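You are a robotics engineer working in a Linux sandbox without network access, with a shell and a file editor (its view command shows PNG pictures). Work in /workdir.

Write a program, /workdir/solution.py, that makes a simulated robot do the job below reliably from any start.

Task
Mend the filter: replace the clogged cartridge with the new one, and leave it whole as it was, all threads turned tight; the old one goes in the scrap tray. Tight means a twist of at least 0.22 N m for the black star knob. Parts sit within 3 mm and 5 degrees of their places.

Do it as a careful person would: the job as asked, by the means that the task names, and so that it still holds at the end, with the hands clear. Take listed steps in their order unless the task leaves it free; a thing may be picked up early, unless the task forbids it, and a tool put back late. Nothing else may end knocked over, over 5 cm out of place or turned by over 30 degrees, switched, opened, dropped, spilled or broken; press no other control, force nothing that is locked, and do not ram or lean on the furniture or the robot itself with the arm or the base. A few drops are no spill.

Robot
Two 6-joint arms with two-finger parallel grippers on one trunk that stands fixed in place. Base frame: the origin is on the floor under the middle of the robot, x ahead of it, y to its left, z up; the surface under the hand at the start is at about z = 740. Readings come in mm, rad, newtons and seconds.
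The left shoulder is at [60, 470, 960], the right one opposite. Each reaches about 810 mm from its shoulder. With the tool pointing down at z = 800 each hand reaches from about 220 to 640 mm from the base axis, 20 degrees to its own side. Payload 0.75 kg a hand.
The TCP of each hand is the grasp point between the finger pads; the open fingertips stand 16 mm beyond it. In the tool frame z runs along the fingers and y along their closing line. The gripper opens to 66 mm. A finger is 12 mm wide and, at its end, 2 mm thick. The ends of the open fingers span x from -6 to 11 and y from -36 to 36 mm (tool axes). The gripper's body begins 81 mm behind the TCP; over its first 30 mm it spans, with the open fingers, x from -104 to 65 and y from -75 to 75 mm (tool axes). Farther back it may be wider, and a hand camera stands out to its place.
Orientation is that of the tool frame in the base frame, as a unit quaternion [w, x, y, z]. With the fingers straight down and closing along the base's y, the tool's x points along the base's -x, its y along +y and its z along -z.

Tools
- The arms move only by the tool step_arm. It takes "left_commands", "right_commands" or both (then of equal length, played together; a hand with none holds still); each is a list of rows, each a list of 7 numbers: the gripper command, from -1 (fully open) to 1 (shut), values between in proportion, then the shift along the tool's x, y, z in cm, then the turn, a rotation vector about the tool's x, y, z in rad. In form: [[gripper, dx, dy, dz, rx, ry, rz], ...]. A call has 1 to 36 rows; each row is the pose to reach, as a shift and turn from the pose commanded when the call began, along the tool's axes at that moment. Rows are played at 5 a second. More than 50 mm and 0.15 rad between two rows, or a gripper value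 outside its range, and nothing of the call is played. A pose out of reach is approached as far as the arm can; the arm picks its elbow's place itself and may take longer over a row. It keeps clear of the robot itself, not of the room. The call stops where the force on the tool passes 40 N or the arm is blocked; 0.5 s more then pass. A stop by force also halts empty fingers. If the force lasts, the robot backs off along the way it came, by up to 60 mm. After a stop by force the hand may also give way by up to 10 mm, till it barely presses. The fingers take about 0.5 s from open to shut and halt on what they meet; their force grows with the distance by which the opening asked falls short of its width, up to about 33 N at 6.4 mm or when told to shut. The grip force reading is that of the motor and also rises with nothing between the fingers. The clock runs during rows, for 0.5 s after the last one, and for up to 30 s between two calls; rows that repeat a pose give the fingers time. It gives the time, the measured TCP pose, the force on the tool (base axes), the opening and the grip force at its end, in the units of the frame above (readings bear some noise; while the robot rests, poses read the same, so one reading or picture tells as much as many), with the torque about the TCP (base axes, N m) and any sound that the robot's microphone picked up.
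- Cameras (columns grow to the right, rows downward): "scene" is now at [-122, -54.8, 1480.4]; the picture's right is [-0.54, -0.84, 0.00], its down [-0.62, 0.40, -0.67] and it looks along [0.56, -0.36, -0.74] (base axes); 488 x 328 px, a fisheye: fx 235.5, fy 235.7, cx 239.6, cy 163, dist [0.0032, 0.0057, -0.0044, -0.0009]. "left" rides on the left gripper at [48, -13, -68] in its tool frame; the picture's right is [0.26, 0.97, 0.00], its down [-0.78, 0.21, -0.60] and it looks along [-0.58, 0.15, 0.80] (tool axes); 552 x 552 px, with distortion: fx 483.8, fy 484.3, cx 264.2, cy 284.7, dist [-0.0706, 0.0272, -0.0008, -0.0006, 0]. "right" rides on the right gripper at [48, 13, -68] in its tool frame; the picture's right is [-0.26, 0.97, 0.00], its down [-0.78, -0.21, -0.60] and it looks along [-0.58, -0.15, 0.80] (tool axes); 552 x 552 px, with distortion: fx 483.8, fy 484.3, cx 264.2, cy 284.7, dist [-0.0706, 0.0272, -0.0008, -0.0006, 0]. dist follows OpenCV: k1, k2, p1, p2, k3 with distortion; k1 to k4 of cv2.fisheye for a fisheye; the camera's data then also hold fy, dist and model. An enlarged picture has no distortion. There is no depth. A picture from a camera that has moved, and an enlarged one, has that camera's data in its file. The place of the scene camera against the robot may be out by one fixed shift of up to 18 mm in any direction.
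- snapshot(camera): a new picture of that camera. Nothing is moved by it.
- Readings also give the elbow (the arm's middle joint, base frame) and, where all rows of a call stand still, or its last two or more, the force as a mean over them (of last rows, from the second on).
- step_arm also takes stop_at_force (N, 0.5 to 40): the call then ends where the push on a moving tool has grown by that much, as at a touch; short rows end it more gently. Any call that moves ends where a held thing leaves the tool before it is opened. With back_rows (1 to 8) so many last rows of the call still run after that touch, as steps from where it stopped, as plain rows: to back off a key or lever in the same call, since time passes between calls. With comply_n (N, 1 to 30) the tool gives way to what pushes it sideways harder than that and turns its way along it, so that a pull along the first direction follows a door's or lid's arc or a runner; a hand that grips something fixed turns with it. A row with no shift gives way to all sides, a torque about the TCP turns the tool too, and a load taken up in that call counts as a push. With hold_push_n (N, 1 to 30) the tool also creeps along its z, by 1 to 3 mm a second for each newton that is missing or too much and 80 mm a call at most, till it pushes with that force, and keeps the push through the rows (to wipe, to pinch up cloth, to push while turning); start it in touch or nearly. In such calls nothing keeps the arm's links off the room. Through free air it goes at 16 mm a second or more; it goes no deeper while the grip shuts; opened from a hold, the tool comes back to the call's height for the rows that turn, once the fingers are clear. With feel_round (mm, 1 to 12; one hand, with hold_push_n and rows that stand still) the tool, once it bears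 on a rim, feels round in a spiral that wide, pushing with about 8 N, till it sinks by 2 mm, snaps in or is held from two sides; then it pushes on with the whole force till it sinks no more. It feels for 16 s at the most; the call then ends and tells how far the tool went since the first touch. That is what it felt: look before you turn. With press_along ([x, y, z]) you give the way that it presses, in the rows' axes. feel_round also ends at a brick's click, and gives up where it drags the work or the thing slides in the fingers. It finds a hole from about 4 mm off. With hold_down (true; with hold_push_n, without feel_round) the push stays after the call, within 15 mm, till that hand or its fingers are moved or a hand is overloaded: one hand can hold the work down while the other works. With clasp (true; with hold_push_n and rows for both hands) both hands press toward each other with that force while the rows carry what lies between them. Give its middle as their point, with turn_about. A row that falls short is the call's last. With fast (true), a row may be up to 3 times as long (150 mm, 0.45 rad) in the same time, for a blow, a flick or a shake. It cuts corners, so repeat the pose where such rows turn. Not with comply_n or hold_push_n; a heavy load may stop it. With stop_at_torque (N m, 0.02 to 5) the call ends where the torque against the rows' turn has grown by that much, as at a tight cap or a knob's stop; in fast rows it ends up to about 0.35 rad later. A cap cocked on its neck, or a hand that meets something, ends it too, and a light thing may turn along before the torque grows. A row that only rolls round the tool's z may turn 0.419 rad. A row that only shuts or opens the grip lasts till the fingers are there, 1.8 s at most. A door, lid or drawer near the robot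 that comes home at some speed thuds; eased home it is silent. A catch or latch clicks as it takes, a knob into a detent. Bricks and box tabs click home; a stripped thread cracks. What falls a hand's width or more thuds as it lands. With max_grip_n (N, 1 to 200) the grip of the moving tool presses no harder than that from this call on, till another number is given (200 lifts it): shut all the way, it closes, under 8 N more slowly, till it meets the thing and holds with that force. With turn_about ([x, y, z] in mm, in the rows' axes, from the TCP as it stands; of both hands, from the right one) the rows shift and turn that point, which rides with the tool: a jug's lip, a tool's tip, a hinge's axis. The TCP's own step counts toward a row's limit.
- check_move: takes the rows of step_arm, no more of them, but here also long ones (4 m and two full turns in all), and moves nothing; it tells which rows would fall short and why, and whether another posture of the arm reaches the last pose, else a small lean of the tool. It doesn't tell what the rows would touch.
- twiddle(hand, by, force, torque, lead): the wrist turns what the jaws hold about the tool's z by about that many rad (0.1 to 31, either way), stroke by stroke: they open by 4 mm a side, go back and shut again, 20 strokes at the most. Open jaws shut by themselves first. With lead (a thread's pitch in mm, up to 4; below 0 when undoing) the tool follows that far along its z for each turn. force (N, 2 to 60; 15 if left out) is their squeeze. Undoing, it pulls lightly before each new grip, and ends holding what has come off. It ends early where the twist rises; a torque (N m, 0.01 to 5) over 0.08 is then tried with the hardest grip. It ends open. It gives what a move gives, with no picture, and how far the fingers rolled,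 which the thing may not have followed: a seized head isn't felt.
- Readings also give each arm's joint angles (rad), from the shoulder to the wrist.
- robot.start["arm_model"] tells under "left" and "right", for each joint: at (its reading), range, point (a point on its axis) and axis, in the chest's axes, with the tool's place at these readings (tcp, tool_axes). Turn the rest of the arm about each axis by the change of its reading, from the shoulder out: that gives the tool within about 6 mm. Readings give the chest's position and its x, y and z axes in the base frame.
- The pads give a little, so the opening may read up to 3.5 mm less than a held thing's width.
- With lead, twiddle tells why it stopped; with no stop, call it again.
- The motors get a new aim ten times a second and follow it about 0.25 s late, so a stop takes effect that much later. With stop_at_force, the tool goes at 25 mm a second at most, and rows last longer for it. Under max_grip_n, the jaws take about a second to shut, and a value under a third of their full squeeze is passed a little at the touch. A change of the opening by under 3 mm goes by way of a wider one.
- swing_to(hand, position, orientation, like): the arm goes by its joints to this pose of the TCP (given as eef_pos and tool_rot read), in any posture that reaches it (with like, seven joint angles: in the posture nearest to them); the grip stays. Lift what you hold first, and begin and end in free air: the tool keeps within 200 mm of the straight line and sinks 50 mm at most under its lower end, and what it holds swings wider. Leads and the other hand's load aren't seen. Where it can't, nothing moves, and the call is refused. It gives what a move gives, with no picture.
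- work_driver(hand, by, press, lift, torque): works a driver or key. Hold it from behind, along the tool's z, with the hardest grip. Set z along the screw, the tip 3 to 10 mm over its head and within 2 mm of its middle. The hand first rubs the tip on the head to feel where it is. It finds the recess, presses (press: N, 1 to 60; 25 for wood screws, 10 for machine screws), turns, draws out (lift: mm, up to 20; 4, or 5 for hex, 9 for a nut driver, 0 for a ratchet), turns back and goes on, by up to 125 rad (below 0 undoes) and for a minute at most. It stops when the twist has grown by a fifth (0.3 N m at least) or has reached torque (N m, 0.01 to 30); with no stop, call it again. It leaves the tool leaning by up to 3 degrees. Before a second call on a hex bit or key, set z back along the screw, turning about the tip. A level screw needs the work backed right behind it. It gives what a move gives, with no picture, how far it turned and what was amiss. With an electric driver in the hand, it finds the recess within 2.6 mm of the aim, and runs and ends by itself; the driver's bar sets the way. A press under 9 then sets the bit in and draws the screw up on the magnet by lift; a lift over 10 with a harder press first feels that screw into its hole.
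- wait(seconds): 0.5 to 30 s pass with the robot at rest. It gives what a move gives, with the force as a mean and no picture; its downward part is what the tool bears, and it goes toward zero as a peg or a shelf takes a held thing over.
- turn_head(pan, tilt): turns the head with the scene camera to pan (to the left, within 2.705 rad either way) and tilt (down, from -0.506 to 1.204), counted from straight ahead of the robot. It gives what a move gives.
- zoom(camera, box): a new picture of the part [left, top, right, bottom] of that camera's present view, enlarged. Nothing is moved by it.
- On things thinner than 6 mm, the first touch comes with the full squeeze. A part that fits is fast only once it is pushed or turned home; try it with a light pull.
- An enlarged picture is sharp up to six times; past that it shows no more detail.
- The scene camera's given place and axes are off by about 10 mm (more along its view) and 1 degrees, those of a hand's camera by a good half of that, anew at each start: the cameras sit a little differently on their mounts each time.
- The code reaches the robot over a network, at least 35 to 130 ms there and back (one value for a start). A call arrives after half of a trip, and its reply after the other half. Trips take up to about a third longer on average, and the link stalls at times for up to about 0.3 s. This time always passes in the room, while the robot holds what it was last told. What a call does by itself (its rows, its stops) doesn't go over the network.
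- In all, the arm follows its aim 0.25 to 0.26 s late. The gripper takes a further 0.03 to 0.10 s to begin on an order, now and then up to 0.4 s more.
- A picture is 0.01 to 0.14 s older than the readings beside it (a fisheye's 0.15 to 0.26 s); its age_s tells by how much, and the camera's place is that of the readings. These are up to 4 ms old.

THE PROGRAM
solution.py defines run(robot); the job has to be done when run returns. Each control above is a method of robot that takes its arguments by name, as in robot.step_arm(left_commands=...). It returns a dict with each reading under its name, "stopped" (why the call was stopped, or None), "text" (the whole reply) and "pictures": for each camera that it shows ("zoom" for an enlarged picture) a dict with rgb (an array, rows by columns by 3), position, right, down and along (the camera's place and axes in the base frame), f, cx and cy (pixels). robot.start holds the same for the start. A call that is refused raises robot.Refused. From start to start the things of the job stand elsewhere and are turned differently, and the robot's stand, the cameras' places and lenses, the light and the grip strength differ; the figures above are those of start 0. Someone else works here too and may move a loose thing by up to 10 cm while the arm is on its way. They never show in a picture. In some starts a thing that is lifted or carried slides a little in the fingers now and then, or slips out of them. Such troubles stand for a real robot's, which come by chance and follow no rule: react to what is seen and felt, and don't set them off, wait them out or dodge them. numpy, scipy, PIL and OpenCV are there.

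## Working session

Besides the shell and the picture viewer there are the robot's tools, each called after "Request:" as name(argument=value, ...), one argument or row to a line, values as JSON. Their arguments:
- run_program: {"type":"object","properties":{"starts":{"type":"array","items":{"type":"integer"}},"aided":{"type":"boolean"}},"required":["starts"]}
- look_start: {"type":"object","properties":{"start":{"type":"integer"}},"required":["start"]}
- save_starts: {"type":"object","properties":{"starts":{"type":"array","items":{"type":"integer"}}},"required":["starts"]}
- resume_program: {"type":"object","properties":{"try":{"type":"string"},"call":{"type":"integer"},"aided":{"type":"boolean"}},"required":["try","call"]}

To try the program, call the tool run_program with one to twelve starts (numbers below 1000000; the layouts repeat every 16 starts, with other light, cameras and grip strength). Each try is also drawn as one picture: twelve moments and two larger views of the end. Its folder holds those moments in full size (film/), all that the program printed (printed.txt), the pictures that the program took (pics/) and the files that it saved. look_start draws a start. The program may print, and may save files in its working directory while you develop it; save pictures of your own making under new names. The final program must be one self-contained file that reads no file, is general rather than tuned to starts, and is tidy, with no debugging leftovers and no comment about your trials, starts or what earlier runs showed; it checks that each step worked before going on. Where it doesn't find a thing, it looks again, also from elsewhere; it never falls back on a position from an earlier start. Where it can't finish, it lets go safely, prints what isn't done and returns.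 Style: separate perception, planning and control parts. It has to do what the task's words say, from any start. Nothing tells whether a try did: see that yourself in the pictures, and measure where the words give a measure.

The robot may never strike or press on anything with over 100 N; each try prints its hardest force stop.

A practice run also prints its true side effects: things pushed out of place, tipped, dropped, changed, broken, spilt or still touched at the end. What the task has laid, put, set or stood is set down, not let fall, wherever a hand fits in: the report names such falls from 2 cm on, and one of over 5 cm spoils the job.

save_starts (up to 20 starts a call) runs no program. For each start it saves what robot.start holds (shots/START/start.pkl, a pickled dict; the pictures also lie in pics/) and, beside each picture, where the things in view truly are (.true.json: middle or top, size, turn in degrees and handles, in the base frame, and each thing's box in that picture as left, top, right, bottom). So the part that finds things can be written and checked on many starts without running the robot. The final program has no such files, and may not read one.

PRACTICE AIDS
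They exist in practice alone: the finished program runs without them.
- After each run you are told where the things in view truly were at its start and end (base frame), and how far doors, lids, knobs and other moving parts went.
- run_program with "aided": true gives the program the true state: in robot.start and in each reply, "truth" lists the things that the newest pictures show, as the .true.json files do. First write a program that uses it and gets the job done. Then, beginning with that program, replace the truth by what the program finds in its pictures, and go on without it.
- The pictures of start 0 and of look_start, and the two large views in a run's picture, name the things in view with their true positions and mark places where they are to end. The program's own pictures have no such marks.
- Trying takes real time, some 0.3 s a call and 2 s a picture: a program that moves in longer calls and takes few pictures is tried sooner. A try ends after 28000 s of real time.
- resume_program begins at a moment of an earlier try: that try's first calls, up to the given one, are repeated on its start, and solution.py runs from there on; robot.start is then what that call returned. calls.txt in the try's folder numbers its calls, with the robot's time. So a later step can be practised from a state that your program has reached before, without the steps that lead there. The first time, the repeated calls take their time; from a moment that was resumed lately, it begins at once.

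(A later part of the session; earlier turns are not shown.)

Request:
run_program(
  starts=[32,33,34,35,36,39,41,42,44,45,46,47],
  aided=true,
)

```text
start 32: the program ran to its end; ended at 1370 s after 496 calls; force stops 0; side effects: none; picture: runs/047_start32/film.png
truly, at the start (base frame, mm): cartridge middle [337.0, -256.0, 782.0], turned -34.0 degrees; filter hood middle [365.0, -80.0, 853.0], turned -90.0 degrees; black star knob middle [365.0, -22.0, 830.0], turned -90.0 degrees; black star knob middle [365.0, -138.0, 830.0], turned -90.0 degrees; scrap top [445.0, 170.0, 744.0], turned -90.0 degrees; scrap tray middle [445.0, 170.0, 755.0], turned -90.0 degrees; leaflet middle [660.0, -113.0, 873.0], turned -97.0 degrees
truly, at the end (base frame, mm): cartridge middle [365.0, -80.0, 798.0], turned -23.0 degrees; pressure plate middle [365.0, -80.0, 847.0], turned -92.0 degrees; filter spring middle [364.0, -80.0, 856.0], turned -83.0 degrees; filter hood middle [365.0, -80.0, 853.0], turned 90.0 degrees; black star knob middle [365.0, -22.0, 830.0], turned 44.0 degrees; black star knob middle [365.0, -138.0, 830.0], turned -170.0 degrees; clogged cartridge middle [446.0, 167.0, 786.0], turned -87.0 degrees; scrap top [445.0, 170.0, 744.0], turned -90.0 degrees
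32 SAYS  found new cartridge [ -28.  -176.6   42.8] tilt 0 err [ 0.  -0.6  0.8] tilt 0
140 SAYS Trying again: the hood slipped out of the fingers.
147 SAYS  found hood [ -34.9 -140.6   76.2] tilt 37 err [1.1 0.4 0.2] tilt 36
161 SAYS DROP hood foot rel [  59.2 -354.2   14.4]
161 SAYS Trying again: the hood slipped out of the fingers.
167 SAYS  found hood [  61.2 -355.6   42.6] tilt 0 err [ 1.2 -0.6 -0.4] tilt 0
191 SAYS FAKE STOP in ['persist', 'bring', 'draw_out'] pressure plate
191 SAYS Trying again: the right hand was stopped (fake).
204 SAYS  found pressure plate [ 132.  -100.9   14.7] tilt 0 err [ 1.  -0.9  0.7] tilt 0
229 SAYS Trying again: the new cartridge is not where it was.
235 SAYS  found new cartridge [ -34.5 -201.6   42.9] tilt 0 err [0.5 0.4 0.9] tilt 0
291 SAYS DROP spring foot rel [-111.3   -1.2    2.7]
291 SAYS Trying again: the spring slipped out of the fingers.
297 SAYS  found spring [-110.8   -1.8   10.2] tilt 0 err [ 0.2 -0.8 -0.8] tilt 0
407 SAYS The right knob is tight: its twist reads 0.53 N m.
493 SAYS The left knob is tight: its twist reads 0.47 N m.
496 DONE

start 33: the program ran to its end; ended at 1307 s after 516 calls; force stops 0; side effects: none; picture: runs/047_start33/film.png
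truly, at the start (base frame, mm): cartridge middle [279.0, -174.0, 782.0], turned -112.0 degrees; filter hood middle [315.0, 70.0, 853.0], turned -90.0 degrees; black star knob middle [315.0, 128.0, 830.0], turned -90.0 degrees; black star knob middle [315.0, 12.0, 830.0], turned -90.0 degrees; scrap top [395.0, 320.0, 744.0], turned -90.0 degrees; scrap tray middle [395.0, 320.0, 755.0], turned -90.0 degrees; leaflet middle [586.0, 171.0, 873.0], turned -87.0 degrees
truly, at the end (base frame, mm): cartridge middle [315.0, 70.0, 798.0], turned -97.0 degrees; pressure plate middle [315.0, 70.0, 847.0], turned -96.0 degrees; filter spring middle [315.0, 71.0, 856.0], turned -79.0 degrees; filter hood middle [316.0, 70.0, 853.0], turned -90.0 degrees; black star knob middle [315.0, 128.0, 830.0], turned 8.0 degrees; black star knob middle [315.0, 12.0, 830.0], turned -86.0 degrees; clogged cartridge middle [396.0, 321.0, 786.0], turned -60.0 degrees; scrap top [395.0, 320.0, 744.0], turned -90.0 degrees; scrap tray middle [395.0, 320.0, 755.0], turned -90.0 degrees
32 SAYS  found new cartridge [ -39.5 -242.7   43.4] tilt 0 err [-3.5  1.3  1.4] tilt 0
194 SAYS FAKE STOP in ['persist', 'bring', 'insert'] new cartridge
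194 SAYS Trying again: the right hand was stopped (fake).
209 SAYS  found new cartridge [ -74.8 -263.5   42.6] tilt 0 err [-1.8 -0.5  0.6] tilt 0
217 SAYS FAKE SWING new cartridge true pitch -0 believed 10
219 SAYS Trying again: the new cartridge has swung in the fingers.
231 SAYS  found new cartridge [  -1.5 -315.8   42.4] tilt 0 err [-2.5  0.2  0.4] tilt 0
241 SAYS FAKE SWING new cartridge true pitch 20 believed 10
243 SAYS Trying again: the new cartridge has swung in the fingers.
255 SAYS  found new cartridge [  37.4 -519.4   41.9] tilt 0 err [-3.6 -2.4 -0.1] tilt 0
308    HEARD heard: thud
309 SAYS DROP spring foot rel [ 74.5  66.8 114.8]
309 SAYS Trying again: the spring slipped out of the fingers.
317 SAYS  found spring [76.1 67.5  9.9] tilt 0 err [ 1.1  0.5 -1.1] tilt 0
325 SAYS FAKE STOP in ['persist', 'bring', 'draw_out'] spring
325 SAYS Trying again: the left hand was stopped (fake).
338 SAYS  found spring [-41.6 261.4  10.2] tilt 0 err [ 2.4  1.4 -0.8] tilt 0
450 SAYS The right knob is tight: its twist reads 0.47 N m.
513 SAYS The left knob is tight: its twist reads 0.45 N m.
516 DONE

start 34: the program ran to its end; ended at 1593 s after 587 calls; force stops 0; side effects: none; picture: runs/047_start34/film.png
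truly, at the start (base frame, mm): cartridge middle [370.0, -196.0, 782.0], turned -43.0 degrees; filter hood middle [315.0, 20.0, 853.0], turned -90.0 degrees; black star knob middle [315.0, 78.0, 830.0], turned -90.0 degrees; black star knob middle [315.0, -38.0, 830.0], turned -90.0 degrees; scrap top [395.0, 270.0, 744.0], turned -90.0 degrees; scrap tray middle [395.0, 270.0, 755.0], turned -90.0 degrees; leaflet middle [650.0, 29.0, 873.0], turned -96.0 degrees
truly, at the end (base frame, mm): pressure plate middle [546.0, 59.0, 755.0], turned -107.0 degrees; filter spring middle [520.0, 69.0, 751.0], turned -54.0 degrees; filter hood middle [315.0, 19.0, 853.0], turned -90.0 degrees; black star knob middle [315.0, 78.0, 830.0], turned 138.0 degrees; black star knob middle [315.0, -38.0, 830.0], turned 76.0 degrees; clogged cartridge middle [394.0, 270.0, 786.0], turned -61.0 degrees; scrap top [395.0, 270.0, 744.0], turned -90.0 degrees; scrap tray middle [395.0, 270.0, 755.0], turned -90.0 degrees
32 SAYS  found new cartridge [  54.9 -216.8   44.4] tilt 0 err [-0.1 -0.8  2.4] tilt 0
33 SAYS FAKE STOP in ['travel', 'withdraw', 'travel'] None
33 SAYS Trying again: the right hand was stopped (fake).
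108 SAYS DROP right knob foot rel [ -1.2 -59.1 104.5]
108 SAYS Trying again: the right knob slipped out of the fingers.
114 SAYS  found right knob [  0.2 -58.5  97. ] tilt 0 err [ 0.2 -0.5  0. ] tilt 0
178 SAYS FAKE SWING pressure plate true pitch 18 believed -0
179 SAYS FAKE STOP in ['bring', 'set_down', 'travel'] pressure plate
179 SAYS Trying again: the right hand was stopped (fake).
192 SAYS  found pressure plate [ 176.7 -344.    14.9] tilt 0 err [-0.3 -2.   0.9] tilt 0
241 SAYS FAKE SWING pressure plate true pitch 11 believed -0
243 SAYS Trying again: the pressure plate has swung in the fingers.
255 SAYS  found pressure plate [ 184.9 -423.    14.6] tilt 0 err [-1.1 -1.   0.6] tilt 0
309 SAYS FAKE SWING hood true pitch 17 believed 0
311 SAYS Trying again: the hood has swung in the fingers.
323 SAYS  found hood [ 107.6 -399.8   43.5] tilt 0 err [-0.4 -1.8  0.5] tilt 0
334 SAYS DROP hood foot rel [  3.3 -13.8 138.3]
334 SAYS Trying again: the hood slipped out of the fingers.
340 SAYS  found hood [190.3  31.1  33.8] tilt 95 err [1.3 0.1 0.8] tilt 95
362 SAYS  found hood [  66.  -343.2   43.5] tilt 0 err [-1.  -1.2  0.5] tilt 0
370 SAYS FAKE SWING hood true pitch 16 believed -0
373 SAYS Trying again: the hood has swung in the fingers.
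385 SAYS  found hood [ 187.1 -399.    42.9] tilt 0 err [-0.9 -1.  -0.1] tilt 0
394 SAYS FAKE STOP in ['bring', 'insert', 'travel'] hood
394 SAYS Trying again: the right hand was stopped (fake).
407 SAYS  found hood [  86.7 -401.8   43.1] tilt 0 err [-0.3 -0.8  0.1] tilt 0
437 SAYS Trying again: the right knob slipped out of the fingers.
444 SAYS  found right knob [ -43. -156.   11.] tilt 0 err [-1. -0. -1.] tilt 0
504 SAYS The right knob is tight: its twist reads 0.50 N m.
584 SAYS The left knob is tight: its twist reads 0.47 N m.
587 DONE

start 35: the program ran to its end; ended at 1984 s after 744 calls; force stops 0; side effects: none; picture: runs/047_start35/film.png
truly, at the start (base frame, mm): cartridge middle [406.0, -196.0, 782.0], turned -116.0 degrees; filter hood middle [415.0, 70.0, 853.0], turned -90.0 degrees; black star knob middle [415.0, 128.0, 830.0], turned -90.0 degrees; black star knob middle [415.0, 12.0, 830.0], turned -90.0 degrees; scrap top [495.0, 320.0, 744.0], turned -90.0 degrees; scrap tray middle [495.0, 320.0, 755.0], turned -90.0 degrees; leaflet middle [701.0, -30.0, 873.0], turned -88.0 degrees
truly, at the end (base frame, mm): filter hood middle [415.0, 70.0, 853.0], turned 90.0 degrees; black star knob middle [415.0, 128.0, 830.0], turned -79.0 degrees; black star knob middle [415.0, 12.0, 830.0], turned -68.0 degrees; clogged cartridge middle [495.0, 321.0, 786.0], turned -68.0 degrees; scrap top [495.0, 320.0, 744.0], turned -90.0 degrees; scrap tray middle [495.0, 320.0, 755.0], turned -90.0 degrees
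32 SAYS  found new cartridge [ -12.6 -265.1   44. ] tilt 0 err [-3.6  0.9  2. ] tilt 0
152 SAYS FAKE SWING hood true pitch 17 believed -0
154 SAYS Trying again: the hood has swung in the fingers.
166 SAYS  found hood [-137.8   30.4   42.1] tilt 0 err [ 0.2  1.4 -0.9] tilt 0
178 SAYS FAKE STOP in ['persist', 'bring', 'set_down'] hood
178 SAYS Trying again: the left hand was stopped (fake).
181 SAYS FAKE STOP in ['back_off', 'put_down', 'travel'] hood
181 SAYS Trying again: the left hand was stopped (fake).
184 SAYS FAKE STOP in ['back_off', 'put_down', 'travel'] hood
184 SAYS Trying again: the left hand was stopped (fake).
197 SAYS  found hood [-97.2 330.7  42.9] tilt 0 err [ 3.8  1.7 -0.1] tilt 0
197 SAYS Trying again: the left hand was stopped (fake).
198 SAYS Trying again: the left hand was stopped (fake).
274 SAYS Trying again: the pressure plate is not where it was.
280 SAYS  found pressure plate [-151.9  171.9   13.6] tilt 0 err [ 2.1  1.9 -0.4] tilt 0
291 SAYS DROP pressure plate foot rel [-149.4  168.8   14.7]
291 SAYS Trying again: the pressure plate slipped out of the fingers.
297 SAYS  found pressure plate [-148.7  168.6   13.3] tilt 0 err [ 2.3  2.6 -0.7] tilt 0
361 SAYS DROP hood foot rel [-93.  329.    2.1]
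361 SAYS Trying again: the hood slipped out of the fingers.
367 SAYS  found hood [-90.6 328.1  42.7] tilt 0 err [ 4.4  1.1 -0.3] tilt 0
400 SAYS FAKE SWING right knob true pitch -4 believed 10
402 SAYS Trying again: the right knob has swung in the fingers.
414 SAYS  found right knob [ -36.9 -249.9   12.7] tilt 0 err [-1.9 -0.9  0.7] tilt 0
429    HEARD heard: thud
429 SAYS Trying again: the right knob slipped out of the fingers.
436 SAYS  found right knob [ -27.5 -208.3   15. ] tilt 38 err [-2.5 -0.3 -0. ] tilt 39
458 SAYS  found right knob [ -62.7 -253.1   12.7] tilt 0 err [-2.7 -0.1  0.7] tilt 0
466 SAYS FAKE SWING right knob true pitch -9 believed 10
468 SAYS Trying again: the right knob has swung in the fingers.
480 SAYS  found right knob [ -56.  -227.3   12.2] tilt 0 err [-2.   0.7  0.2] tilt 0
671 SAYS The right knob is tight: its twist reads 0.48 N m.
741 SAYS The left knob is tight: its twist reads 0.49 N m.
744 DONE

start 36: the program ran to its end; ended at 1753 s after 651 calls; force stops 0; side effects: none; picture: runs/047_start36/film.png
truly, at the start (base frame, mm): cartridge middle [341.0, -156.0, 782.0], turned 16.0 degrees; filter hood middle [465.0, -80.0, 853.0], turned -90.0 degrees; black star knob middle [465.0, -22.0, 830.0], turned -90.0 degrees; black star knob middle [465.0, -138.0, 830.0], turned -90.0 degrees; scrap top [545.0, 170.0, 744.0], turned -90.0 degrees; scrap tray middle [545.0, 170.0, 755.0], turned -90.0 degrees
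truly, at the end (base frame, mm): filter hood middle [465.0, -81.0, 853.0], turned -90.0 degrees; black star knob middle [465.0, -22.0, 830.0], turned -102.0 degrees; black star knob middle [465.0, -138.0, 830.0], turned -142.0 degrees; clogged cartridge middle [544.0, 167.0, 786.0], turned -105.0 degrees; scrap top [545.0, 170.0, 744.0], turned -90.0 degrees
17 SAYS FAKE STOP in ['survey', 'calibrate', 'travel'] None
17 SAYS Trying again: the right hand was stopped (fake).
52 SAYS  found new cartridge [-123.3  -76.7   42.8] tilt 0 err [ 0.7 -0.7  0.8] tilt 0
289 SAYS DROP spring foot rel [-169.    15.3    3.7]
289 SAYS Trying again: the spring slipped out of the fingers.
295 SAYS  found spring [-168.9   15.7    9.8] tilt 0 err [ 0.1 -0.3 -1.2] tilt 0
308 SAYS DROP spring foot rel [ -1.2  -0.3 142.4]
308 SAYS Trying again: the spring slipped out of the fingers.
314 SAYS  found spring [  0.6  -0.2 116.7] tilt 0 err [-0.4 -0.2  0.7] tilt 0
369 SAYS FAKE SWING right knob true pitch -14 believed 0
371 SAYS Trying again: the right knob has swung in the fingers.
373 SAYS FAKE STOP in ['back_off', 'put_down', 'travel'] right knob
373 SAYS Trying again: the right hand was stopped (fake).
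386 SAYS  found right knob [ -47.1 -243.    10.6] tilt 0 err [-0.1 -1.  -1.4] tilt 0
386 SAYS Trying again: the right knob has swung in the fingers.
395 SAYS FAKE SWING right knob true pitch -15 believed -0
397 SAYS Trying again: the right knob has swung in the fingers.
409 SAYS  found right knob [  -4.6 -243.2   10.9] tilt 0 err [ 0.4 -0.2 -1.1] tilt 0
418 SAYS FAKE SWING right knob true pitch 17 believed -0
420 SAYS Trying again: the right knob has swung in the fingers.
432 SAYS  found right knob [  14.8 -286.    13.3] tilt 0 err [-0.2 -2.   1.3] tilt 0
434 SAYS Trying again: the right knob is not where it was.
440 SAYS  found right knob [  29.2 -195.5   12.7] tilt 0 err [ 0.2 -1.5  0.7] tilt 0
502 SAYS The right knob is tight: its twist reads 0.48 N m.
503 SAYS FAKE STOP in ['persist', 'put_on', 'screw'] None
503 SAYS Trying again: the right hand was stopped (fake).
525 SAYS The right knob is tight: its twist reads 0.59 N m.
648 SAYS The left knob is tight: its twist reads 0.49 N m.
651 DONE

start 39: the program ran to its end; ended at 1788 s after 670 calls; force stops 0; side effects: none; picture: runs/047_start39/film.png
truly, at the start (base frame, mm): cartridge middle [295.0, -124.0, 782.0], turned 76.0 degrees; filter hood middle [415.0, 70.0, 853.0], turned -90.0 degrees; black star knob middle [415.0, 128.0, 830.0], turned -90.0 degrees; black star knob middle [415.0, 12.0, 830.0], turned -90.0 degrees; scrap top [495.0, 320.0, 744.0], turned -90.0 degrees; leaflet middle [718.0, -5.0, 873.0], turned -86.0 degrees
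truly, at the end (base frame, mm): filter hood middle [415.0, 71.0, 853.0], turned -90.0 degrees; black star knob middle [415.0, 128.0, 830.0], turned 39.0 degrees; black star knob middle [415.0, 12.0, 830.0], turned 99.0 degrees; clogged cartridge middle [494.0, 320.0, 786.0], turned -61.0 degrees; scrap top [495.0, 320.0, 744.0], turned -90.0 degrees; scrap tray middle [495.0, 320.0, 755.0], turned -90.0 degrees
32 SAYS  found new cartridge [-118.8 -194.7   43.8] tilt 0 err [ 1.2 -0.7  1.8] tilt 0
136 SAYS DROP right knob foot rel [  0.5 -58.5  85.5]
136 SAYS Trying again: the right knob slipped out of the fingers.
142 SAYS  found right knob [ -0.9 -59.   98.6] tilt 0 err [-0.9 -1.   1.6] tilt 0
200 SAYS FAKE STOP in ['persist', 'bring', '_do'] spring
200 SAYS Trying again: the left hand was stopped (fake).
213 SAYS  found spring [-91.3 312.   11. ] tilt 0 err [-3.3 -0.   0. ] tilt 0
277 SAYS FAKE STOP in ['persist', 'bring', 'approach'] None
277 SAYS Trying again: the left hand was stopped (fake).
291 SAYS FAKE SWING pressure plate true pitch -18 believed 0
293 SAYS Trying again: the pressure plate has swung in the fingers.
305 SAYS  found pressure plate [-129.8  229.9   14.4] tilt 0 err [-2.8 -0.1  0.4] tilt 0
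338 SAYS FAKE SWING spring true pitch -11 believed 0
340 SAYS Trying again: the spring has swung in the fingers.
352 SAYS  found spring [-89.7 370.1  10.9] tilt 0 err [-4.7 -0.9 -0.1] tilt 0
584 SAYS The right knob is tight: its twist reads 0.53 N m.
608 SAYS DROP left knob foot rel [ 0.4 57.9 99.5]
608 SAYS Trying again: the left knob slipped out of the fingers.
611 SAYS FAKE STOP in ['examine', 'view', 'travel'] None
611 SAYS Trying again: the left hand was stopped (fake).
613 SAYS Trying again: the left knob slipped out of the fingers.
619 SAYS  found left knob [-1.7 57.2 98.3] tilt 0 err [-1.7 -0.8  1.3] tilt 0
667 SAYS The left knob is tight: its twist reads 0.47 N m.
670 DONE

start 41: the program ran to its end; ended at 1402 s after 539 calls; force stops 0; side effects: none; picture: runs/047_start41/film.png
truly, at the start (base frame, mm): cartridge middle [418.0, -181.0, 782.0], turned -9.0 degrees; filter hood middle [365.0, -30.0, 853.0], turned -90.0 degrees; black star knob middle [365.0, 28.0, 830.0], turned -90.0 degrees; black star knob middle [365.0, -88.0, 830.0], turned -90.0 degrees; scrap top [445.0, 220.0, 744.0], turned -90.0 degrees; scrap tray middle [445.0, 220.0, 755.0], turned -90.0 degrees
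truly, at the end (base frame, mm): cartridge middle [365.0, -30.0, 798.0], turned 15.0 degrees; pressure plate middle [365.0, -30.0, 847.0], turned -125.0 degrees; filter spring middle [365.0, -30.0, 856.0], turned -82.0 degrees; filter hood middle [365.0, -30.0, 853.0], turned -89.0 degrees; black star knob middle [365.0, 28.0, 830.0], turned -60.0 degrees; black star knob middle [365.0, -88.0, 830.0], turned 123.0 degrees; clogged cartridge middle [443.0, 220.0, 786.0], turned -60.0 degrees; scrap top [445.0, 220.0, 744.0], turned -90.0 degrees
32 SAYS  found new cartridge [  50.4 -151.1   43.1] tilt 0 err [-2.6 -0.1  1.1] tilt 0
124 SAYS FAKE STOP in ['take_off', 'bring', 'set_down'] right knob
124 SAYS Trying again: the right hand was stopped (fake).
129 SAYS DROP right knob foot rel [ -66.7 -187.4   46.3]
129 SAYS Trying again: the right knob slipped out of the fingers.
135 SAYS  found right knob [ -65.8 -188.6   12.2] tilt 0 err [-0.8  0.4  0.2] tilt 0
135 SAYS Trying again: the right hand was stopped (fake).
182 SAYS FAKE SWING pressure plate true pitch 15 believed -0
184 SAYS Trying again: the pressure plate has swung in the fingers.
196 SAYS  found pressure plate [ 172.6 -287.9   15.2] tilt 0 err [-1.4 -3.9  1.2] tilt 0
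230 SAYS FAKE SWING new cartridge true pitch 18 believed -0
232 SAYS Trying again: the new cartridge has swung in the fingers.
244 SAYS  found new cartridge [ 151.9 -105.2   42.9] tilt 0 err [-1.1 -2.2  0.9] tilt 0
259 SAYS FAKE SWING new cartridge true pitch 21 believed 5
261 SAYS Trying again: the new cartridge has swung in the fingers.
273 SAYS  found new cartridge [ 129.8 -166.1   43. ] tilt 0 err [-2.2 -1.1  1. ] tilt 0
309 SAYS DROP pressure plate foot rel [ -1.5  -0.8 107.3]
309 SAYS Trying again: the pressure plate slipped out of the fingers.
315 SAYS  found pressure plate [ -0.1   1.  107.8] tilt 0 err [-0.1 -0.   0.8] tilt 0
348 SAYS FAKE SWING spring true pitch 11 believed 0
350 SAYS Trying again: the spring has swung in the fingers.
362 SAYS  found spring [ 131.1 -166.5    9.8] tilt 0 err [-0.9 -0.5 -1.2] tilt 0
464 SAYS The right knob is tight: its twist reads 0.51 N m.
536 SAYS The left knob is tight: its twist reads 0.47 N m.
539 DONE

start 42: the program ran to its end; ended at 1198 s after 436 calls; force stops 0; side effects: none; picture: runs/047_start42/film.png
truly, at the start (base frame, mm): cartridge middle [513.0, -220.0, 782.0], turned -23.0 degrees; filter hood middle [365.0, -30.0, 853.0], turned -90.0 degrees; black star knob middle [365.0, 28.0, 830.0], turned -90.0 degrees; black star knob middle [365.0, -88.0, 830.0], turned -90.0 degrees; scrap top [445.0, 220.0, 744.0], turned -90.0 degrees; scrap tray middle [445.0, 220.0, 755.0], turned -90.0 degrees; leaflet middle [648.0, 107.0, 873.0], turned -88.0 degrees
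truly, at the end (base frame, mm): cartridge middle [365.0, -30.0, 798.0], turned 0.0 degrees; pressure plate middle [364.0, -30.0, 847.0], turned -90.0 degrees; filter spring middle [364.0, -31.0, 856.0], turned -138.0 degrees; filter hood middle [365.0, -29.0, 853.0], turned -90.0 degrees; black star knob middle [365.0, 28.0, 830.0], turned 76.0 degrees; black star knob middle [365.0, -88.0, 830.0], turned -36.0 degrees; clogged cartridge middle [445.0, 221.0, 786.0], turned -60.0 degrees; scrap top [445.0, 220.0, 744.0], turned -90.0 degrees; scrap tray middle [445.0, 220.0, 755.0], turned -90.0 degrees
32 SAYS  found new cartridge [ 146.2 -190.8   43.4] tilt 0 err [-1.8 -0.8  1.4] tilt 0
73 SAYS FAKE STOP in ['take_off', 'bring', 'set_down'] left knob
73 SAYS Trying again: the left hand was stopped (fake).
86 SAYS  found left knob [ 58.7 475.4  12.2] tilt 0 err [0.7 1.4 0.2] tilt 0
115 SAYS FAKE STOP in ['persist', 'take_off', 'unscrew'] right knob
115 SAYS Trying again: the right hand was stopped (fake).
128 SAYS  found right knob [ -18.9 -242.4   10.1] tilt 0 err [-0.9  0.6 -1.9] tilt 0
137 SAYS FAKE SWING hood true pitch 13 believed -0
139 SAYS Trying again: the hood has swung in the fingers.
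151 SAYS  found hood [ 119.7 -404.5   42.6] tilt 0 err [-1.3 -0.5 -0.4] tilt 0
161 SAYS FAKE STOP in ['bring', 'set_down', 'travel'] spring
161 SAYS Trying again: the right hand was stopped (fake).
174 SAYS  found spring [  42.3 -163.     9.8] tilt 0 err [ 0.3 -0.  -1.2] tilt 0
262    HEARD heard: thud
263 SAYS DROP spring foot rel [ 26.4 -96.7 118.5]
263 SAYS Trying again: the spring slipped out of the fingers.
269 SAYS  found spring [ 27.2 -97.7  11.2] tilt 0 err [ 0.2 -0.7  0.2] tilt 0
371 SAYS The right knob is tight: its twist reads 0.51 N m.
433 SAYS The left knob is tight: its twist reads 0.50 N m.
436 DONE

start 44: the program ran to its end; ended at 942 s after 360 calls; force stops 0; side effects: fl hood is still touched; picture: runs/047_start44/film.png
truly, at the start (base frame, mm): cartridge middle [472.0, -285.0, 782.0], turned 54.0 degrees; filter hood middle [365.0, 20.0, 853.0], turned -90.0 degrees; black star knob middle [365.0, 78.0, 830.0], turned -90.0 degrees; black star knob middle [365.0, -38.0, 830.0], turned -90.0 degrees; scrap top [445.0, 270.0, 744.0], turned -90.0 degrees; scrap tray middle [445.0, 270.0, 755.0], turned -90.0 degrees; leaflet middle [692.0, -47.0, 873.0], turned -78.0 degrees
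truly, at the end (base frame, mm): cartridge middle [365.0, 20.0, 798.0], turned 143.0 degrees; pressure plate middle [364.0, 19.0, 847.0], turned -86.0 degrees; filter spring middle [364.0, 19.0, 856.0], turned -98.0 degrees; filter hood middle [357.0, 17.0, 956.0], turned 90.0 degrees; black star knob middle [292.0, 215.0, 752.0], turned 124.0 degrees; black star knob middle [371.0, -162.0, 752.0], turned 81.0 degrees; clogged cartridge middle [444.0, 270.0, 786.0], turned -68.0 degrees; scrap top [445.0, 270.0, 744.0], turned -90.0 degrees; scrap tray middle [445.0, 270.0, 755.0], turned -90.0 degrees; leaflet middle [692.0, -47.0, 873.0], turned -78.0 degrees
32 SAYS  found new cartridge [ 105.6 -306.8   44.1] tilt 0 err [-1.4 -1.8  2.1] tilt 0
68 SAYS DROP left knob foot rel [  0.1  59.1 118.1]
68 SAYS Trying again: the left knob slipped out of the fingers.
77 SAYS  found left knob [-0.8 58.9 98.2] tilt 0 err [-0.8  0.9  1.2] tilt 0
89 SAYS FAKE STOP in ['persist', 'take_off', 'unscrew'] left knob
89 SAYS Trying again: the left hand was stopped (fake).
102 SAYS  found left knob [-72.2 196.7  13.2] tilt 0 err [0.8 1.7 1.2] tilt 0
157 SAYS FAKE SWING hood true pitch 17 believed -0
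159 SAYS Trying again: the hood has swung in the fingers.
163 SAYS FAKE STOP in ['recover', 'back_off', 'put_down'] hood
163 SAYS Trying again: the left hand was stopped (fake).
176 SAYS  found hood [-71.7 355.8  43.4] tilt 0 err [1.3 0.8 0.4] tilt 0
176 SAYS Trying again: the hood has swung in the fingers.
188 SAYS DROP spring foot rel [  0.4   1.8 137.5]
188 SAYS Trying again: the spring slipped out of the fingers.
195 SAYS  found spring [ -0.4  -2.7 117.1] tilt 0 err [-0.4 -2.7  1.1] tilt 0
261 SAYS FAKE SWING new cartridge true pitch 22 believed 5
263 SAYS Trying again: the new cartridge has swung in the fingers.
275 SAYS  found new cartridge [ 107.6 -379.    43.9] tilt 0 err [-1.4 -2.   1.9] tilt 0
357 SAYS FAKE SWING hood true pitch -15 believed -0
359 SAYS Trying again: the hood has swung in the fingers.
360 FAILED 10 fit the hood Trouble('there is no place to put the hood down')

start 45: the program ran to its end; ended at 313 s after 212 calls; force stops 0; side effects: none; picture: runs/047_start45/film.png
truly, at the start (base frame, mm): cartridge middle [377.0, -77.0, 782.0], turned 141.0 degrees; filter hood middle [465.0, 70.0, 853.0], turned -90.0 degrees; black star knob middle [465.0, 128.0, 830.0], turned -90.0 degrees; black star knob middle [465.0, 12.0, 830.0], turned -90.0 degrees; scrap top [545.0, 320.0, 744.0], turned -90.0 degrees; scrap tray middle [545.0, 320.0, 755.0], turned -90.0 degrees
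truly, at the end (base frame, mm): cartridge middle [377.0, -77.0, 782.0], turned 141.0 degrees; filter hood middle [465.0, 70.0, 853.0], turned -90.0 degrees; black star knob middle [465.0, 128.0, 830.0], turned -90.0 degrees; black star knob middle [465.0, 12.0, 830.0], turned -90.0 degrees; scrap top [545.0, 320.0, 744.0], turned -90.0 degrees; scrap tray middle [545.0, 320.0, 755.0], turned -90.0 degrees
21 SAYS Trying again: there is no clear way for the right hand.
44 SAYS Trying again: there is no clear way for the right hand.
67 SAYS Trying again: there is no clear way for the right hand.
84 SAYS Trying again: there is no clear way for the left hand.
101 SAYS Trying again: there is no clear way for the left hand.
118 SAYS Trying again: there is no clear way for the left hand.
135 SAYS Trying again: there is no clear way for the left hand.
152 SAYS Trying again: there is no clear way for the left hand.
169 SAYS Trying again: there is no clear way for the left hand.
170 SAYS FAKE STOP in ['persist', 'recover', 'back_off'] None
170 SAYS Trying again: the left hand was stopped (fake).
172 SAYS Trying again: there is no clear way for the left hand.
189 SAYS Trying again: there is no clear way for the left hand.
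212 FAILED 0 look over the table Trouble('there is no clear way for the right hand, and more tries do not help')

start 46: the program ran to its end; ended at 1336 s after 504 calls; force stops 0; side effects: none; picture: runs/047_start46/film.png
truly, at the start (base frame, mm): cartridge middle [361.0, -263.0, 782.0], turned -127.0 degrees; filter hood middle [315.0, 20.0, 853.0], turned -90.0 degrees; black star knob middle [315.0, 78.0, 830.0], turned -90.0 degrees; black star knob middle [315.0, -38.0, 830.0], turned -90.0 degrees; scrap top [395.0, 270.0, 744.0], turned -90.0 degrees; scrap tray middle [395.0, 270.0, 755.0], turned -90.0 degrees; leaflet middle [595.0, -100.0, 873.0], turned -69.0 degrees
truly, at the end (base frame, mm): cartridge middle [315.0, 20.0, 798.0], turned -105.0 degrees; pressure plate middle [315.0, 20.0, 847.0], turned -120.0 degrees; filter spring middle [315.0, 20.0, 856.0], turned -83.0 degrees; filter hood middle [316.0, 20.0, 853.0], turned -90.0 degrees; black star knob middle [315.0, 78.0, 830.0], turned 123.0 degrees; black star knob middle [315.0, -38.0, 830.0], turned 98.0 degrees; clogged cartridge middle [395.0, 269.0, 786.0], turned -60.0 degrees; scrap top [395.0, 270.0, 744.0], turned -90.0 degrees; scrap tray middle [395.0, 270.0, 755.0], turned -90.0 degrees
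16 SAYS FAKE STOP in ['travel', 'withdraw', 'travel'] None
16 SAYS Trying again: the left hand was stopped (fake).
51 SAYS  found new cartridge [  46.8 -283.7   42.8] tilt 0 err [ 0.8 -0.7  0.8] tilt 0
87 SAYS DROP left knob foot rel [-48.4 161.2  15.8]
87 SAYS Trying again: the left knob slipped out of the fingers.
93 SAYS  found left knob [-48.8 159.3  14.1] tilt 0 err [-0.8 -0.7  2.1] tilt 0
165 SAYS FAKE SWING spring true pitch 15 believed -0
166 SAYS FAKE STOP in ['bring', 'set_down', 'travel'] spring
166 SAYS Trying again: the right hand was stopped (fake).
170    HEARD heard: thud
171 SAYS DROP spring foot rel [ 111.6 -439.   103.7]
171 SAYS Trying again: the spring slipped out of the fingers.
177 SAYS  found spring [  92.1 -444.1   11.7] tilt 0 err [ 1.1 -1.1  0.7] tilt 0
177 SAYS Trying again: the right hand was stopped (fake).
190 SAYS FAKE STOP in ['bring', 'set_down', 'travel'] pressure plate
190 SAYS Trying again: the right hand was stopped (fake).
203 SAYS  found pressure plate [  94.  -160.5   14.4] tilt 0 err [ 1.  -0.5  0.4] tilt 0
251 SAYS FAKE SWING pressure plate true pitch 17 believed 0
253 SAYS Trying again: the pressure plate has swung in the fingers.
265 SAYS  found pressure plate [ 112.9 -240.    14.4] tilt 0 err [ 0.9 -1.   0.4] tilt 0
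276 SAYS FAKE SWING pressure plate true pitch 18 believed -0
278 SAYS Trying again: the pressure plate has swung in the fingers.
290 SAYS  found pressure plate [  93.3 -300.7   14.5] tilt 0 err [ 1.3 -0.7  0.5] tilt 0
298 SAYS FAKE SWING pressure plate true pitch 13 believed -0
300 SAYS Trying again: the pressure plate has swung in the fingers.
312 SAYS  found pressure plate [ 112.3 -241.4   14.6] tilt 0 err [ 1.3 -0.4  0.6] tilt 0
443 SAYS The right knob is tight: its twist reads 0.47 N m.
501 SAYS The left knob is tight: its twist reads 0.45 N m.
504 DONE

start 47: the program ran to its end; ended at 1406 s after 534 calls; force stops 0; side effects: none; picture: runs/047_start47/film.png
truly, at the start (base frame, mm): cartridge middle [460.0, 11.0, 782.0], turned 63.0 degrees; filter hood middle [315.0, 20.0, 853.0], turned -90.0 degrees; black star knob middle [315.0, 78.0, 830.0], turned -90.0 degrees; black star knob middle [315.0, -38.0, 830.0], turned -90.0 degrees; scrap top [395.0, 270.0, 744.0], turned -90.0 degrees; leaflet middle [659.0, -32.0, 873.0], turned -88.0 degrees; scrap tray middle [395.0, 270.0, 755.0], turned -90.0 degrees
truly, at the end (base frame, mm): filter hood middle [315.0, 19.0, 853.0], turned -90.0 degrees; black star knob middle [315.0, 78.0, 830.0], turned 96.0 degrees; black star knob middle [315.0, -38.0, 830.0], turned 103.0 degrees; clogged cartridge middle [395.0, 269.0, 786.0], turned -60.0 degrees; scrap top [395.0, 270.0, 744.0], turned -90.0 degrees; scrap tray middle [395.0, 270.0, 755.0], turned -90.0 degrees
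33 SAYS  found new cartridge [145.3  -9.5  41.2] tilt 0 err [ 0.3 -0.5 -0.8] tilt 0
68 SAYS DROP left knob foot rel [-0.3 57.7 98.9]
68 SAYS Trying again: the left knob slipped out of the fingers.
74 SAYS  found left knob [-0.3 59.4 98.3] tilt 0 err [-0.3  1.4  1.3] tilt 0
92 SAYS DROP left knob foot rel [-38.3 154.4  28.6]
92 SAYS Trying again: the left knob slipped out of the fingers.
98 SAYS  found left knob [-39.  153.6  10.4] tilt 0 err [-2.  -0.4 -1.6] tilt 0
129 SAYS FAKE STOP in ['persist', 'take_off', 'unscrew'] right knob
129 SAYS Trying again: the right hand was stopped (fake).
169 SAYS FAKE SWING hood true pitch 11 believed -0
171 SAYS Trying again: the hood has swung in the fingers.
183 SAYS  found hood [ 101.6 -404.7   42.5] tilt 0 err [ 3.6  0.3 -0.5] tilt 0
303 SAYS FAKE SWING spring true pitch 16 believed -0
305 SAYS Trying again: the spring has swung in the fingers.
317 SAYS  found spring [ 138.9 -204.     9.5] tilt 0 err [ 1.9  1.  -1.5] tilt 0
348 SAYS FAKE SWING hood true pitch 16 believed 0
350 SAYS Trying again: the hood has swung in the fingers.
362 SAYS  found hood [ 199.9 -463.4   41.8] tilt 0 err [ 3.9  1.6 -1.2] tilt 0
442 SAYS The right knob is tight: its twist reads 0.47 N m.
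455 SAYS FAKE SWING left knob true pitch 12 believed 0
457 SAYS Trying again: the left knob has swung in the fingers.
459 SAYS FAKE STOP in ['back_off', 'put_down', 'travel'] left knob
459 SAYS Trying again: the left hand was stopped (fake).
472 SAYS  found left knob [222.5 414.6  10.8] tilt 0 err [-4.5  2.6 -1.2] tilt 0
472 SAYS Trying again: the left knob has swung in the fingers.
531 SAYS The left knob is tight: its twist reads 0.48 N m.
534 DONE
```

```bash
cd /workdir; head -30 runs/047_start45/log.txt | cut -c1-200; echo; awk '$1>=466 && $1<=671' runs/047_start35/log.txt | grep -v "loc " | cut -c1-170 | tail -60
```

```text
   0    0 STEP 0 look over the table
   5    5   filter [485.3  86.2 740. ] yaw -0.2 off [20.3 16.2 -0. ]
  11   11   mount 1.00 [11.2  6.6  7.8  0.  -0.2  0.3]
  13   15    loc 0.92/407/4 0.78/147/5 [-6.  -0.   2.3 -1.3  3.   4. ]
  13   15   filter [459.4  65.1 740. ] yaw -0.2 off [-5.6 -4.9 -0. ]
  15   20    loc 0.85/231/1 [ 0.2 -0.  -0.2 -0.1  0.2 -0. ]
  21   33   mount 1.00 [ 1.2  0.3 16.2 -0.5 -0.7  0.1]
  21   33 SAYS Trying again: there is no clear way for the right hand.
  27   40   filter [485.1  86.5 740. ] yaw -0.2 off [20.1 16.5 -0. ]
  34   48   mount 1.00 [11.2  6.6  7.8  0.1 -0.2  0.3]
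  36   53    loc 0.89/407/3 0.71/131/4 [ 0.1  0.2  0.  -0.  -0.1 -0. ]
  36   53   filter [458.9  65.  740. ] yaw -0.2 off [-6.1 -5.  -0. ]
  38   56    loc 0.84/230/0 [-0.1  0.  -0.1 -0.   0.   0. ]
  44   70   mount 1.00 [ 1.2  0.3 16.2 -0.5 -0.7  0.1]
  44   70 SAYS Trying again: there is no clear way for the right hand.
  50   77   filter [485.2  86.5 740. ] yaw -0.2 off [20.2 16.5 -0. ]
  57   85   mount 1.00 [11.2  6.6  7.8  0.1 -0.2  0.3]
  59   89    loc 0.89/407/3 0.74/121/3 [ 0.   0.1  0.  -0.   0.   0. ]
  59   89   filter [459.7  65.3 740. ] yaw -0.2 off [-5.3 -4.7 -0. ]
  61   93    loc 0.83/226/20 [ 0.2  0.1 -0.   0.  -0.   0.1]
  67  106   mount 1.00 [ 1.2  0.3 16.2 -0.5 -0.7  0.1]
  67  106 SAYS Trying again: there is no clear way for the right hand.
  73  113   filter [485.2  86.5 740. ] yaw -0.3 off [20.2 16.5 -0. ]
  80  121   mount 1.00 [11.2  6.6  7.8  0.1 -0.2  0.3]
  82  125    loc 0.91/407/4 0.72/134/3 [ 0.   0.1  0.  -0.  -0.  -0. ]
  82  125   filter [459.7  65.5 740. ] yaw -0.3 off [-5.3 -4.5 -0. ]
  84  129    loc 0.83/241/3 [ 0.1  0.1 -0.   0.   0.   0. ]
  84  129 SAYS Trying again: there is no clear way for the left hand.
  90  137   filter [485.   86.5 740. ] yaw -0.2 off [20.  16.5 -0. ]
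  97  145   mount 1.00 [11.2  6.5  7.8  0.  -0.2  0.3]

 466 1271 SAYS FAKE SWING right knob true pitch -9 believed 10
 468 1275    grip 0.28/36/4 0.58/36/9 [  2.2   0.   -2.6  -0.3 -19.    0.2] w 35.7 err [-0.5  0.1 -0.8] tilt 18
 468 1275 SAYS Trying again: the right knob has swung in the fingers.
 472 1285    push 0.5 miss [1.1 1.3 2.8] F [1.7 0.9 4.1] err [-2.7  0.4 -0.7] tilt 0
 480 1310   examine [ 362.7 -159.1  748.4] 0.73 [ 361.8 -158.3  752.2] tilt 1
 480 1310   found right knob 1.00/33/2 [ 361.8 -158.3  740.7] err [-2.   0.7  0.2] tilt 0
 480 1310 SAYS  found right knob [ -56.  -227.3   12.2] tilt 0 err [-2.   0.7  0.2] tilt 0
 480 1310   approach right knob right cost 2.0 pitch 10 facing 68 -> [416.9  11.  825.5] 75
 482 1317    spot right knob 1.00/36/0 [ 360.7 -158.4   -0.4] hand [-1.7  1.7 45.8] err [-3.   0.6 -0.9] tilt 0
 485 1321    spot right knob 0.94/36/0 [ 361.  -158.3   -0.5] hand [-1.1 -1.  -1.7] err [-2.8  0.7 -1. ] tilt 0
 490 1330   grasped 37.2 err [-2.8  1.7 -1. ] tilt 1
 493 1335    grip 0.17/36/0 0.92/36/1 [ 0.7 -0.1 -0.3  0.2  0.1 -0.1] w 37.2 err [-0.4  0.3 -0.6] tilt 1
 494 1337    settle [-0.2 -0.2 -0.3] err [ 0.   0.7 -0.8] tilt 0
 495 1337    grip 0.19/36/0 0.89/36/1 [ 0.1  0.  -0.1  0.1  0.1 -0. ] w 37.2 err [-0.   0.6 -0.7] tilt 0
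 499 1344    settle [-0.7 -1.4 -4.8] err [-0.5  0.6 -0.8] tilt 0
 500 1347    push 1.0 miss [-0.  -0.4 -3.5] F [4.5 5.9 0.1] err [-0.8 -0.4  0. ] tilt 0
 501 1348    push 1.5 miss [0.3 0.  0.9] F [-2.7 -4.1 -1.8] err [-0.5  0.  -0.1] tilt 0
 505 1353    spot right knob 1.00/36/0 [416.9  11.   85.4] hand [ 1.2 -1.  38.3] err [-0.8  0.1 -0.1] tilt 0
 505 1353   approach right knob right cost 3.0 pitch 15 facing 82
 507 1356    spot right knob 1.00/36/0 [417.2  11.   85.4] hand [-0.5 -0.3 41.4] err [-0.5  0.  -0.1] tilt 0
 510 1360    spot right knob 0.89/36/0 [417.3  11.   85.2] hand [-0.2 -0.2  0.4] err [-0.4  0.1 -0.3] tilt 0
 523 1448    spot right knob 0.97/36/0 [417.   11.   82.6] hand [ 0.3 -1.3 -0.8] err [-0.7  0.  -0.9] tilt 0
 527 1456    STOP stopped in row 6 (right hand): the torque grew by the amount asked; the commanded pose is now the measured one
 529 1457    spot right knob 0.97/36/1 [417.1  11.   82.7] hand [0.1 0.7 5.6] err [-0.6  0.1 -0.8] tilt 0
 544 1547    spot right knob 1.00/36/5 [417.1  11.   80.1] hand [0.8 1.5 6.1] err [-0.6  0.  -0.4] tilt 0
 548 1579    STOP stopped in row 31 (right hand): the torque grew by the amount asked; the commanded pose is now the measured on
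 550 1580    spot right knob 0.92/36/0 [417.1  11.   79.4] hand [ 0.5 -1.9 -2.8] err [-0.6  0.1 -1.1] tilt 0
 555 1612    STOP stopped in row 32 (right hand): the torque grew by the amount asked; the commanded pose is now the measured on
 557 1613    spot right knob 0.94/36/0 [417.2  11.   78.6] hand [-0.1 -0.1 -2.6] err [-0.6  0.1 -0.9] tilt 0
 582 1640   twist 0.1 [(25.0, 740.0), (-122.0, 819.0)]
 584 1645    STOP stopped in row 4 (right hand): the torque grew by the amount asked; the commanded pose is now the measured one
 586 1646    spot right knob 0.94/36/0 [417.3  11.1  78.4] hand [ 0.1 -0.7  0.2] err [-0.4  0.2 -1.1] tilt 0
 612 1675   twist 0.1 [(25.0, 740.0), (-167.0, 819.0)]
 617 1686    STOP stopped in row 4 (right hand): the torque grew by the amount asked; the commanded pose is now the measured one
 619 1687    spot right knob 0.94/36/1 [417.2  11.   78.3] hand [-0.3  0.9  2.6] err [-0.5  0.  -0.2] tilt 0
 644 1714   twist 0.12 [(25.0, 740.0), (146.0, 819.0)]
 651 1747    STOP stopped in row 12 (right hand): the torque grew by the amount asked; the commanded pose is now the measured on
 653 1748    spot right knob 0.94/36/0 [417.1  11.   77.5] hand [ 0.4 -1.2 -1.9] err [-0.6  0.1 -1. ] tilt 0
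 671 1768   twist 0.48 [(25.0, 740.0), (-68.0, 818.0)]
 671 1768 SAYS The right knob is tight: its twist reads 0.48 N m.
```

```bash
cd /workdir; awk '$1>=352 && $1<=584' runs/047_start39/log.txt | grep -v "loc " | cut -c1-170 | tail -70; ls runs/047_start45/pics | head -30 | tr '\n' ' '; ls runs/047_start45/p0*.pkl | head
```

```text
 352  992   examine [324.6 441.9 747.4] 0.90 [322.4 438.8 750.9] tilt 0
 352  992   found spring 0.00/0/0 0.00/0/0 [322.4 438.8 739.9] err [-4.7 -0.9 -0.1] tilt 0
 352  992 SAYS  found spring [-89.7 370.1  10.9] tilt 0 err [-4.7 -0.9 -0.1] tilt 0
 352  992   approach spring left cost 3.4 pitch 0 facing -7 -> [412.1  68.7 845. ] -45
 354  998    spot spring 0.00/0/0 0.70/80/2 [322.8 439.    0.3] hand [ 0.9  1.5 45.5] err [-4.3 -0.8  0.3] tilt 0
 357 1002    spot spring 0.00/0/0 0.79/80/14 [324.2 439.   -0.6] hand [ 0.1 -1.   1.2] err [-2.9 -0.7 -0.6] tilt 0
 360 1007   grasped 21.2 err [-2.9 -1.7 -0.6] tilt 0
 363 1013    grip 0.62/68/6 0.85/61/3 [ 0.8  0.5  0.2 -1.2 -3.7  0. ] w 21.2 err [ 1.8 -1.1 -0.9] tilt 0
 364 1015    settle [ 0.6 -0.5 -1.4] err [ 1.6 -0.5 -1.4] tilt 4
 365 1015    grip 0.63/70/6 0.86/63/1 [ 0.2  0.  -0.  -0.4 -0.4 -0.1] w 21.2 err [ 1.6 -0.4 -1.4] tilt 4
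 367 1019    settle [0.5 0.7 0.1] err [ 1.5 -0.3 -1.4] tilt 4
 368 1022    push 1.0 miss [ 0.1  0.5 -3.6] F [ 3.2 -3.2 -0.1] err [ 1.  -0.5 -0.6] tilt 4
 369 1024    push 1.5 miss [ 0.5  0.3 -0. ] F [-1.3  2.   0.1] err [ 1.4 -0.7 -1. ] tilt 2
 373 1029    spot spring 0.70/79/4 [410.9  69.8 105.9] hand [ 3.  -2.8 42.7] err [-0.2  0.   0.9] tilt 0
 373 1029 STEP 10 fit the hood
 373 1029   approach hood left cost 0.5 pitch 0 facing -7 -> [412.1  68.7 810. ] -7
 375 1032    spot hood 0.93/121/0 [279.7  99.2  -0.1] hand [-0.1  0.4 44.7] err [-1.4 -1.6 -0.1] tilt 0
 378 1037    spot hood 0.82/115/0 [279.9  99.3  -0.2] hand [ 0.3 -0.1 -0.6] err [-1.2 -1.4 -0.2] tilt 0
 379 1038   grasped 23.2 err [-0.2 -1.4 -0.2] tilt 0
 382 1043    grip 0.31/111/4 0.80/104/1 [ 0.4  0.1 -0.   0.1  0.1  0. ] w 23.2 err [-0.  -0.4  0.3] tilt 0
 383 1046    settle [ 0.8  0.6 -1.5] err [-0.2 -0.2  0.5] tilt 0
 384 1046    grip 0.31/111/5 0.75/104/1 [-0.   0.   0.  -0.  -0.  -0.1] w 23.2 err [-0.2 -0.2  0.5] tilt 0
 388 1054    settle [-2.  -0.1 -0.6] err [-0.2  0.1  0.9] tilt 1
 389 1056    push 1.0 miss [-0.4  0.1 -4.8] F [-1.   1.3 -4.6] err [-0.7  0.4  0.2] tilt 1
 390 1059    push 1.5 miss [-0.   0.6  1. ] F [0.1 0.4 0. ] err [-0.1 -0.4 -0. ] tilt 0
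 394 1064    spot hood 0.93/106/0 [411.9  69.   69.9] hand [ 0.9 -0.  41.8] err [-0.3 -0.7 -0.1] tilt 0
 394 1064 STEP 11 screw on the right knob
 394 1064   approach right knob right cost 1.9 pitch 10 facing 45 -> [412.9  10.7 825.5] 75
 397 1074    spot right knob 0.82/38/0 1.00/36/0 [ 421.  -118.9    0.5] hand [-0.8  0.2 43.6] err [ 1.9 -0.7 -0. ] tilt 0
 400 1078    spot right knob 0.83/12/0 1.00/36/0 [ 420.9 -119.2    0.2] hand [ 0.1  1.  -0.8] err [ 1.8 -0.9 -0.3] tilt 0
 403 1084   grasped 36.8 err [ 1.8  1.1 -0.3] tilt 1
 406 1089    grip 0.14/36/0 1.00/36/1 [ 0.9  0.  -0.1  0.3 -0.2 -0.2] w 36.8 err [0.8 0.2 0.1] tilt 1
 408 1093    settle [ 0.1  0.2 -2. ] err [ 0.9  0.2 -0.5] tilt 1
 409 1093    grip 0.11/36/2 1.00/36/1 [ 0.1  0.  -0.1  0.1  0.  -0.1] w 36.8 err [1.9 1.1 0.6] tilt 1
 411 1097    settle [ 0.4 -0.7 -0.1] err [ 1.1  0.3 -0.1] tilt 1
 412 1100    push 1.0 miss [-0.4 -0.7 -2. ] F [-2.2 -3.  -2. ] err [ 0.4  0.3 -0.5] tilt 0
 413 1101    push 1.5 miss [ 0.1 -0.2  0.9] F [-2.6 -2.1 -1. ] err [ 0.8 -0.2 -0.1] tilt 0
 417 1106    spot right knob 1.00/36/0 [412.9  10.4  85.9] hand [ 2.   0.7 48.4] err [ 0.8 -0.4  0.4] tilt 0
 417 1106   approach right knob right cost 3.0 pitch 15 facing 82
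 419 1110    spot right knob 1.00/36/0 [412.9  10.4  86.1] hand [ 0.4 -2.6 33.3] err [ 0.8 -0.3  0.6] tilt 0
 422 1114    spot right knob 1.00/36/0 [412.8  10.4  85.5] hand [-0.9 -0.8 -6.6] err [ 0.7 -0.3 -0. ] tilt 0
 427 1121    spot right knob 1.00/36/0 [413.   10.5  85.8] hand [0.4 0.4 0.1] err [ 0.9 -0.2  0.3] tilt 0
 431 1148    STOP stopped in row 12 (right hand): the torque grew by the amount asked; the commanded pose is now the measured on
 433 1150    spot right knob 1.00/36/1 [412.9  10.4  84.6] hand [ 0.4 -1.1 -2. ] err [ 0.8 -0.3 -0.9] tilt 0
 447 1233    spot right knob 1.00/36/0 [412.8  10.1  82.7] hand [0.9 1.  0.7] err [ 0.7 -0.7  0.2] tilt 0
 451 1262    STOP stopped in row 30 (right hand): the torque grew by the amount asked; the commanded pose is now the measured on
 453 1263    spot right knob 1.00/36/1 [413.1  10.3  81.3] hand [ 0.4 -1.  -1.9] err [ 1.  -0.4 -0.2] tilt 0
 467 1348    spot right knob 1.00/36/0 [413.   10.1  79.6] hand [ 0.6  0.4 -2.8] err [ 0.9 -0.6  0.1] tilt 0
 470 1354    STOP stopped in row 6 (right hand): the torque grew by the amount asked; the commanded pose is now the measured one
 472 1355    spot right knob 1.00/36/2 [413.2  10.1  79.3] hand [-0.3 -0.6  3.7] err [ 1.1 -0.6 -0.2] tilt 0
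 476 1361    STOP stopped in row 2 (right hand): the torque grew by the amount asked; the commanded pose is now the measured one
 478 1363    spot right knob 1.00/36/0 [413.1  10.2  79.1] hand [ 0.2 -0.5 -0.8] err [ 1.  -0.5 -0.4] tilt 0
 502 1388   twist 0.1 [(104.0, 740.0), (123.0, 819.0)]
 509 1428    STOP stopped in row 32 (right hand): the torque grew by the amount asked; the commanded pose is now the measured on
 511 1429    spot right knob 1.00/36/0 [412.8  10.2  78.3] hand [ 0.2 -0.9 -2.3] err [ 0.7 -0.5 -0.2] tilt 0
 535 1455   twist 0.08 [(104.0, 740.0), (-152.0, 818.0)]
 537 1460    STOP stopped in row 3 (right hand): the torque grew by the amount asked; the commanded pose is now the measured one
 539 1461    spot right knob 1.00/36/0 [412.8  10.4  78.2] hand [ 0.1 -0.6 -1.1] err [ 0.7 -0.4 -0.3] tilt 0
 565 1491   twist 0.08 [(104.0, 740.0), (165.0, 818.0)]
 569 1499    settle [ 0.7 -1.9 -2.9] None
 573 1531    STOP stopped in row 4 (right hand): the torque grew by the amount asked; the commanded pose is now the measured one
 575 1532    spot right knob 0.50/110/3 1.00/36/0 [412.8  10.4  78.1] hand [-1.1 -0.2 -3.7] err [ 0.7 -0.3 -0.4] tilt 0
 584 1544   twist 0.53 [(104.0, 740.0), (99.0, 818.0)]
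 584 1544 SAYS The right knob is tight: its twist reads 0.53 N m.
000_left.json 000_left.png 000_right.json 000_right.png 000_scene.json 000_scene.png 005_scene.json 005_scene.png 006_zoom.json 006_zoom.png 007_zoom.json 007_zoom.png 010_left.json 010_left.png 013_left.json 013_left.png 015_left.json 015_left.png 018_left.json 018_left.png 023_right.json 023_right.png 026_right.json 026_right.png 032_scene.json 032_scene.png 033_zoom.json 033_zoom.png 035_zoom.json 035_zoom.png runs/047_start45/p0005.pkl
runs/047_start45/p0006.pkl
runs/047_start45/p0013.pkl
runs/047_start45/p0015.pkl
runs/047_start45/p0027.pkl
runs/047_start45/p0029.pkl
runs/047_start45/p0036.pkl
runs/047_start45/p0038.pkl
runs/047_start45/p0050.pkl
runs/047_start45/p0052.pkl
```

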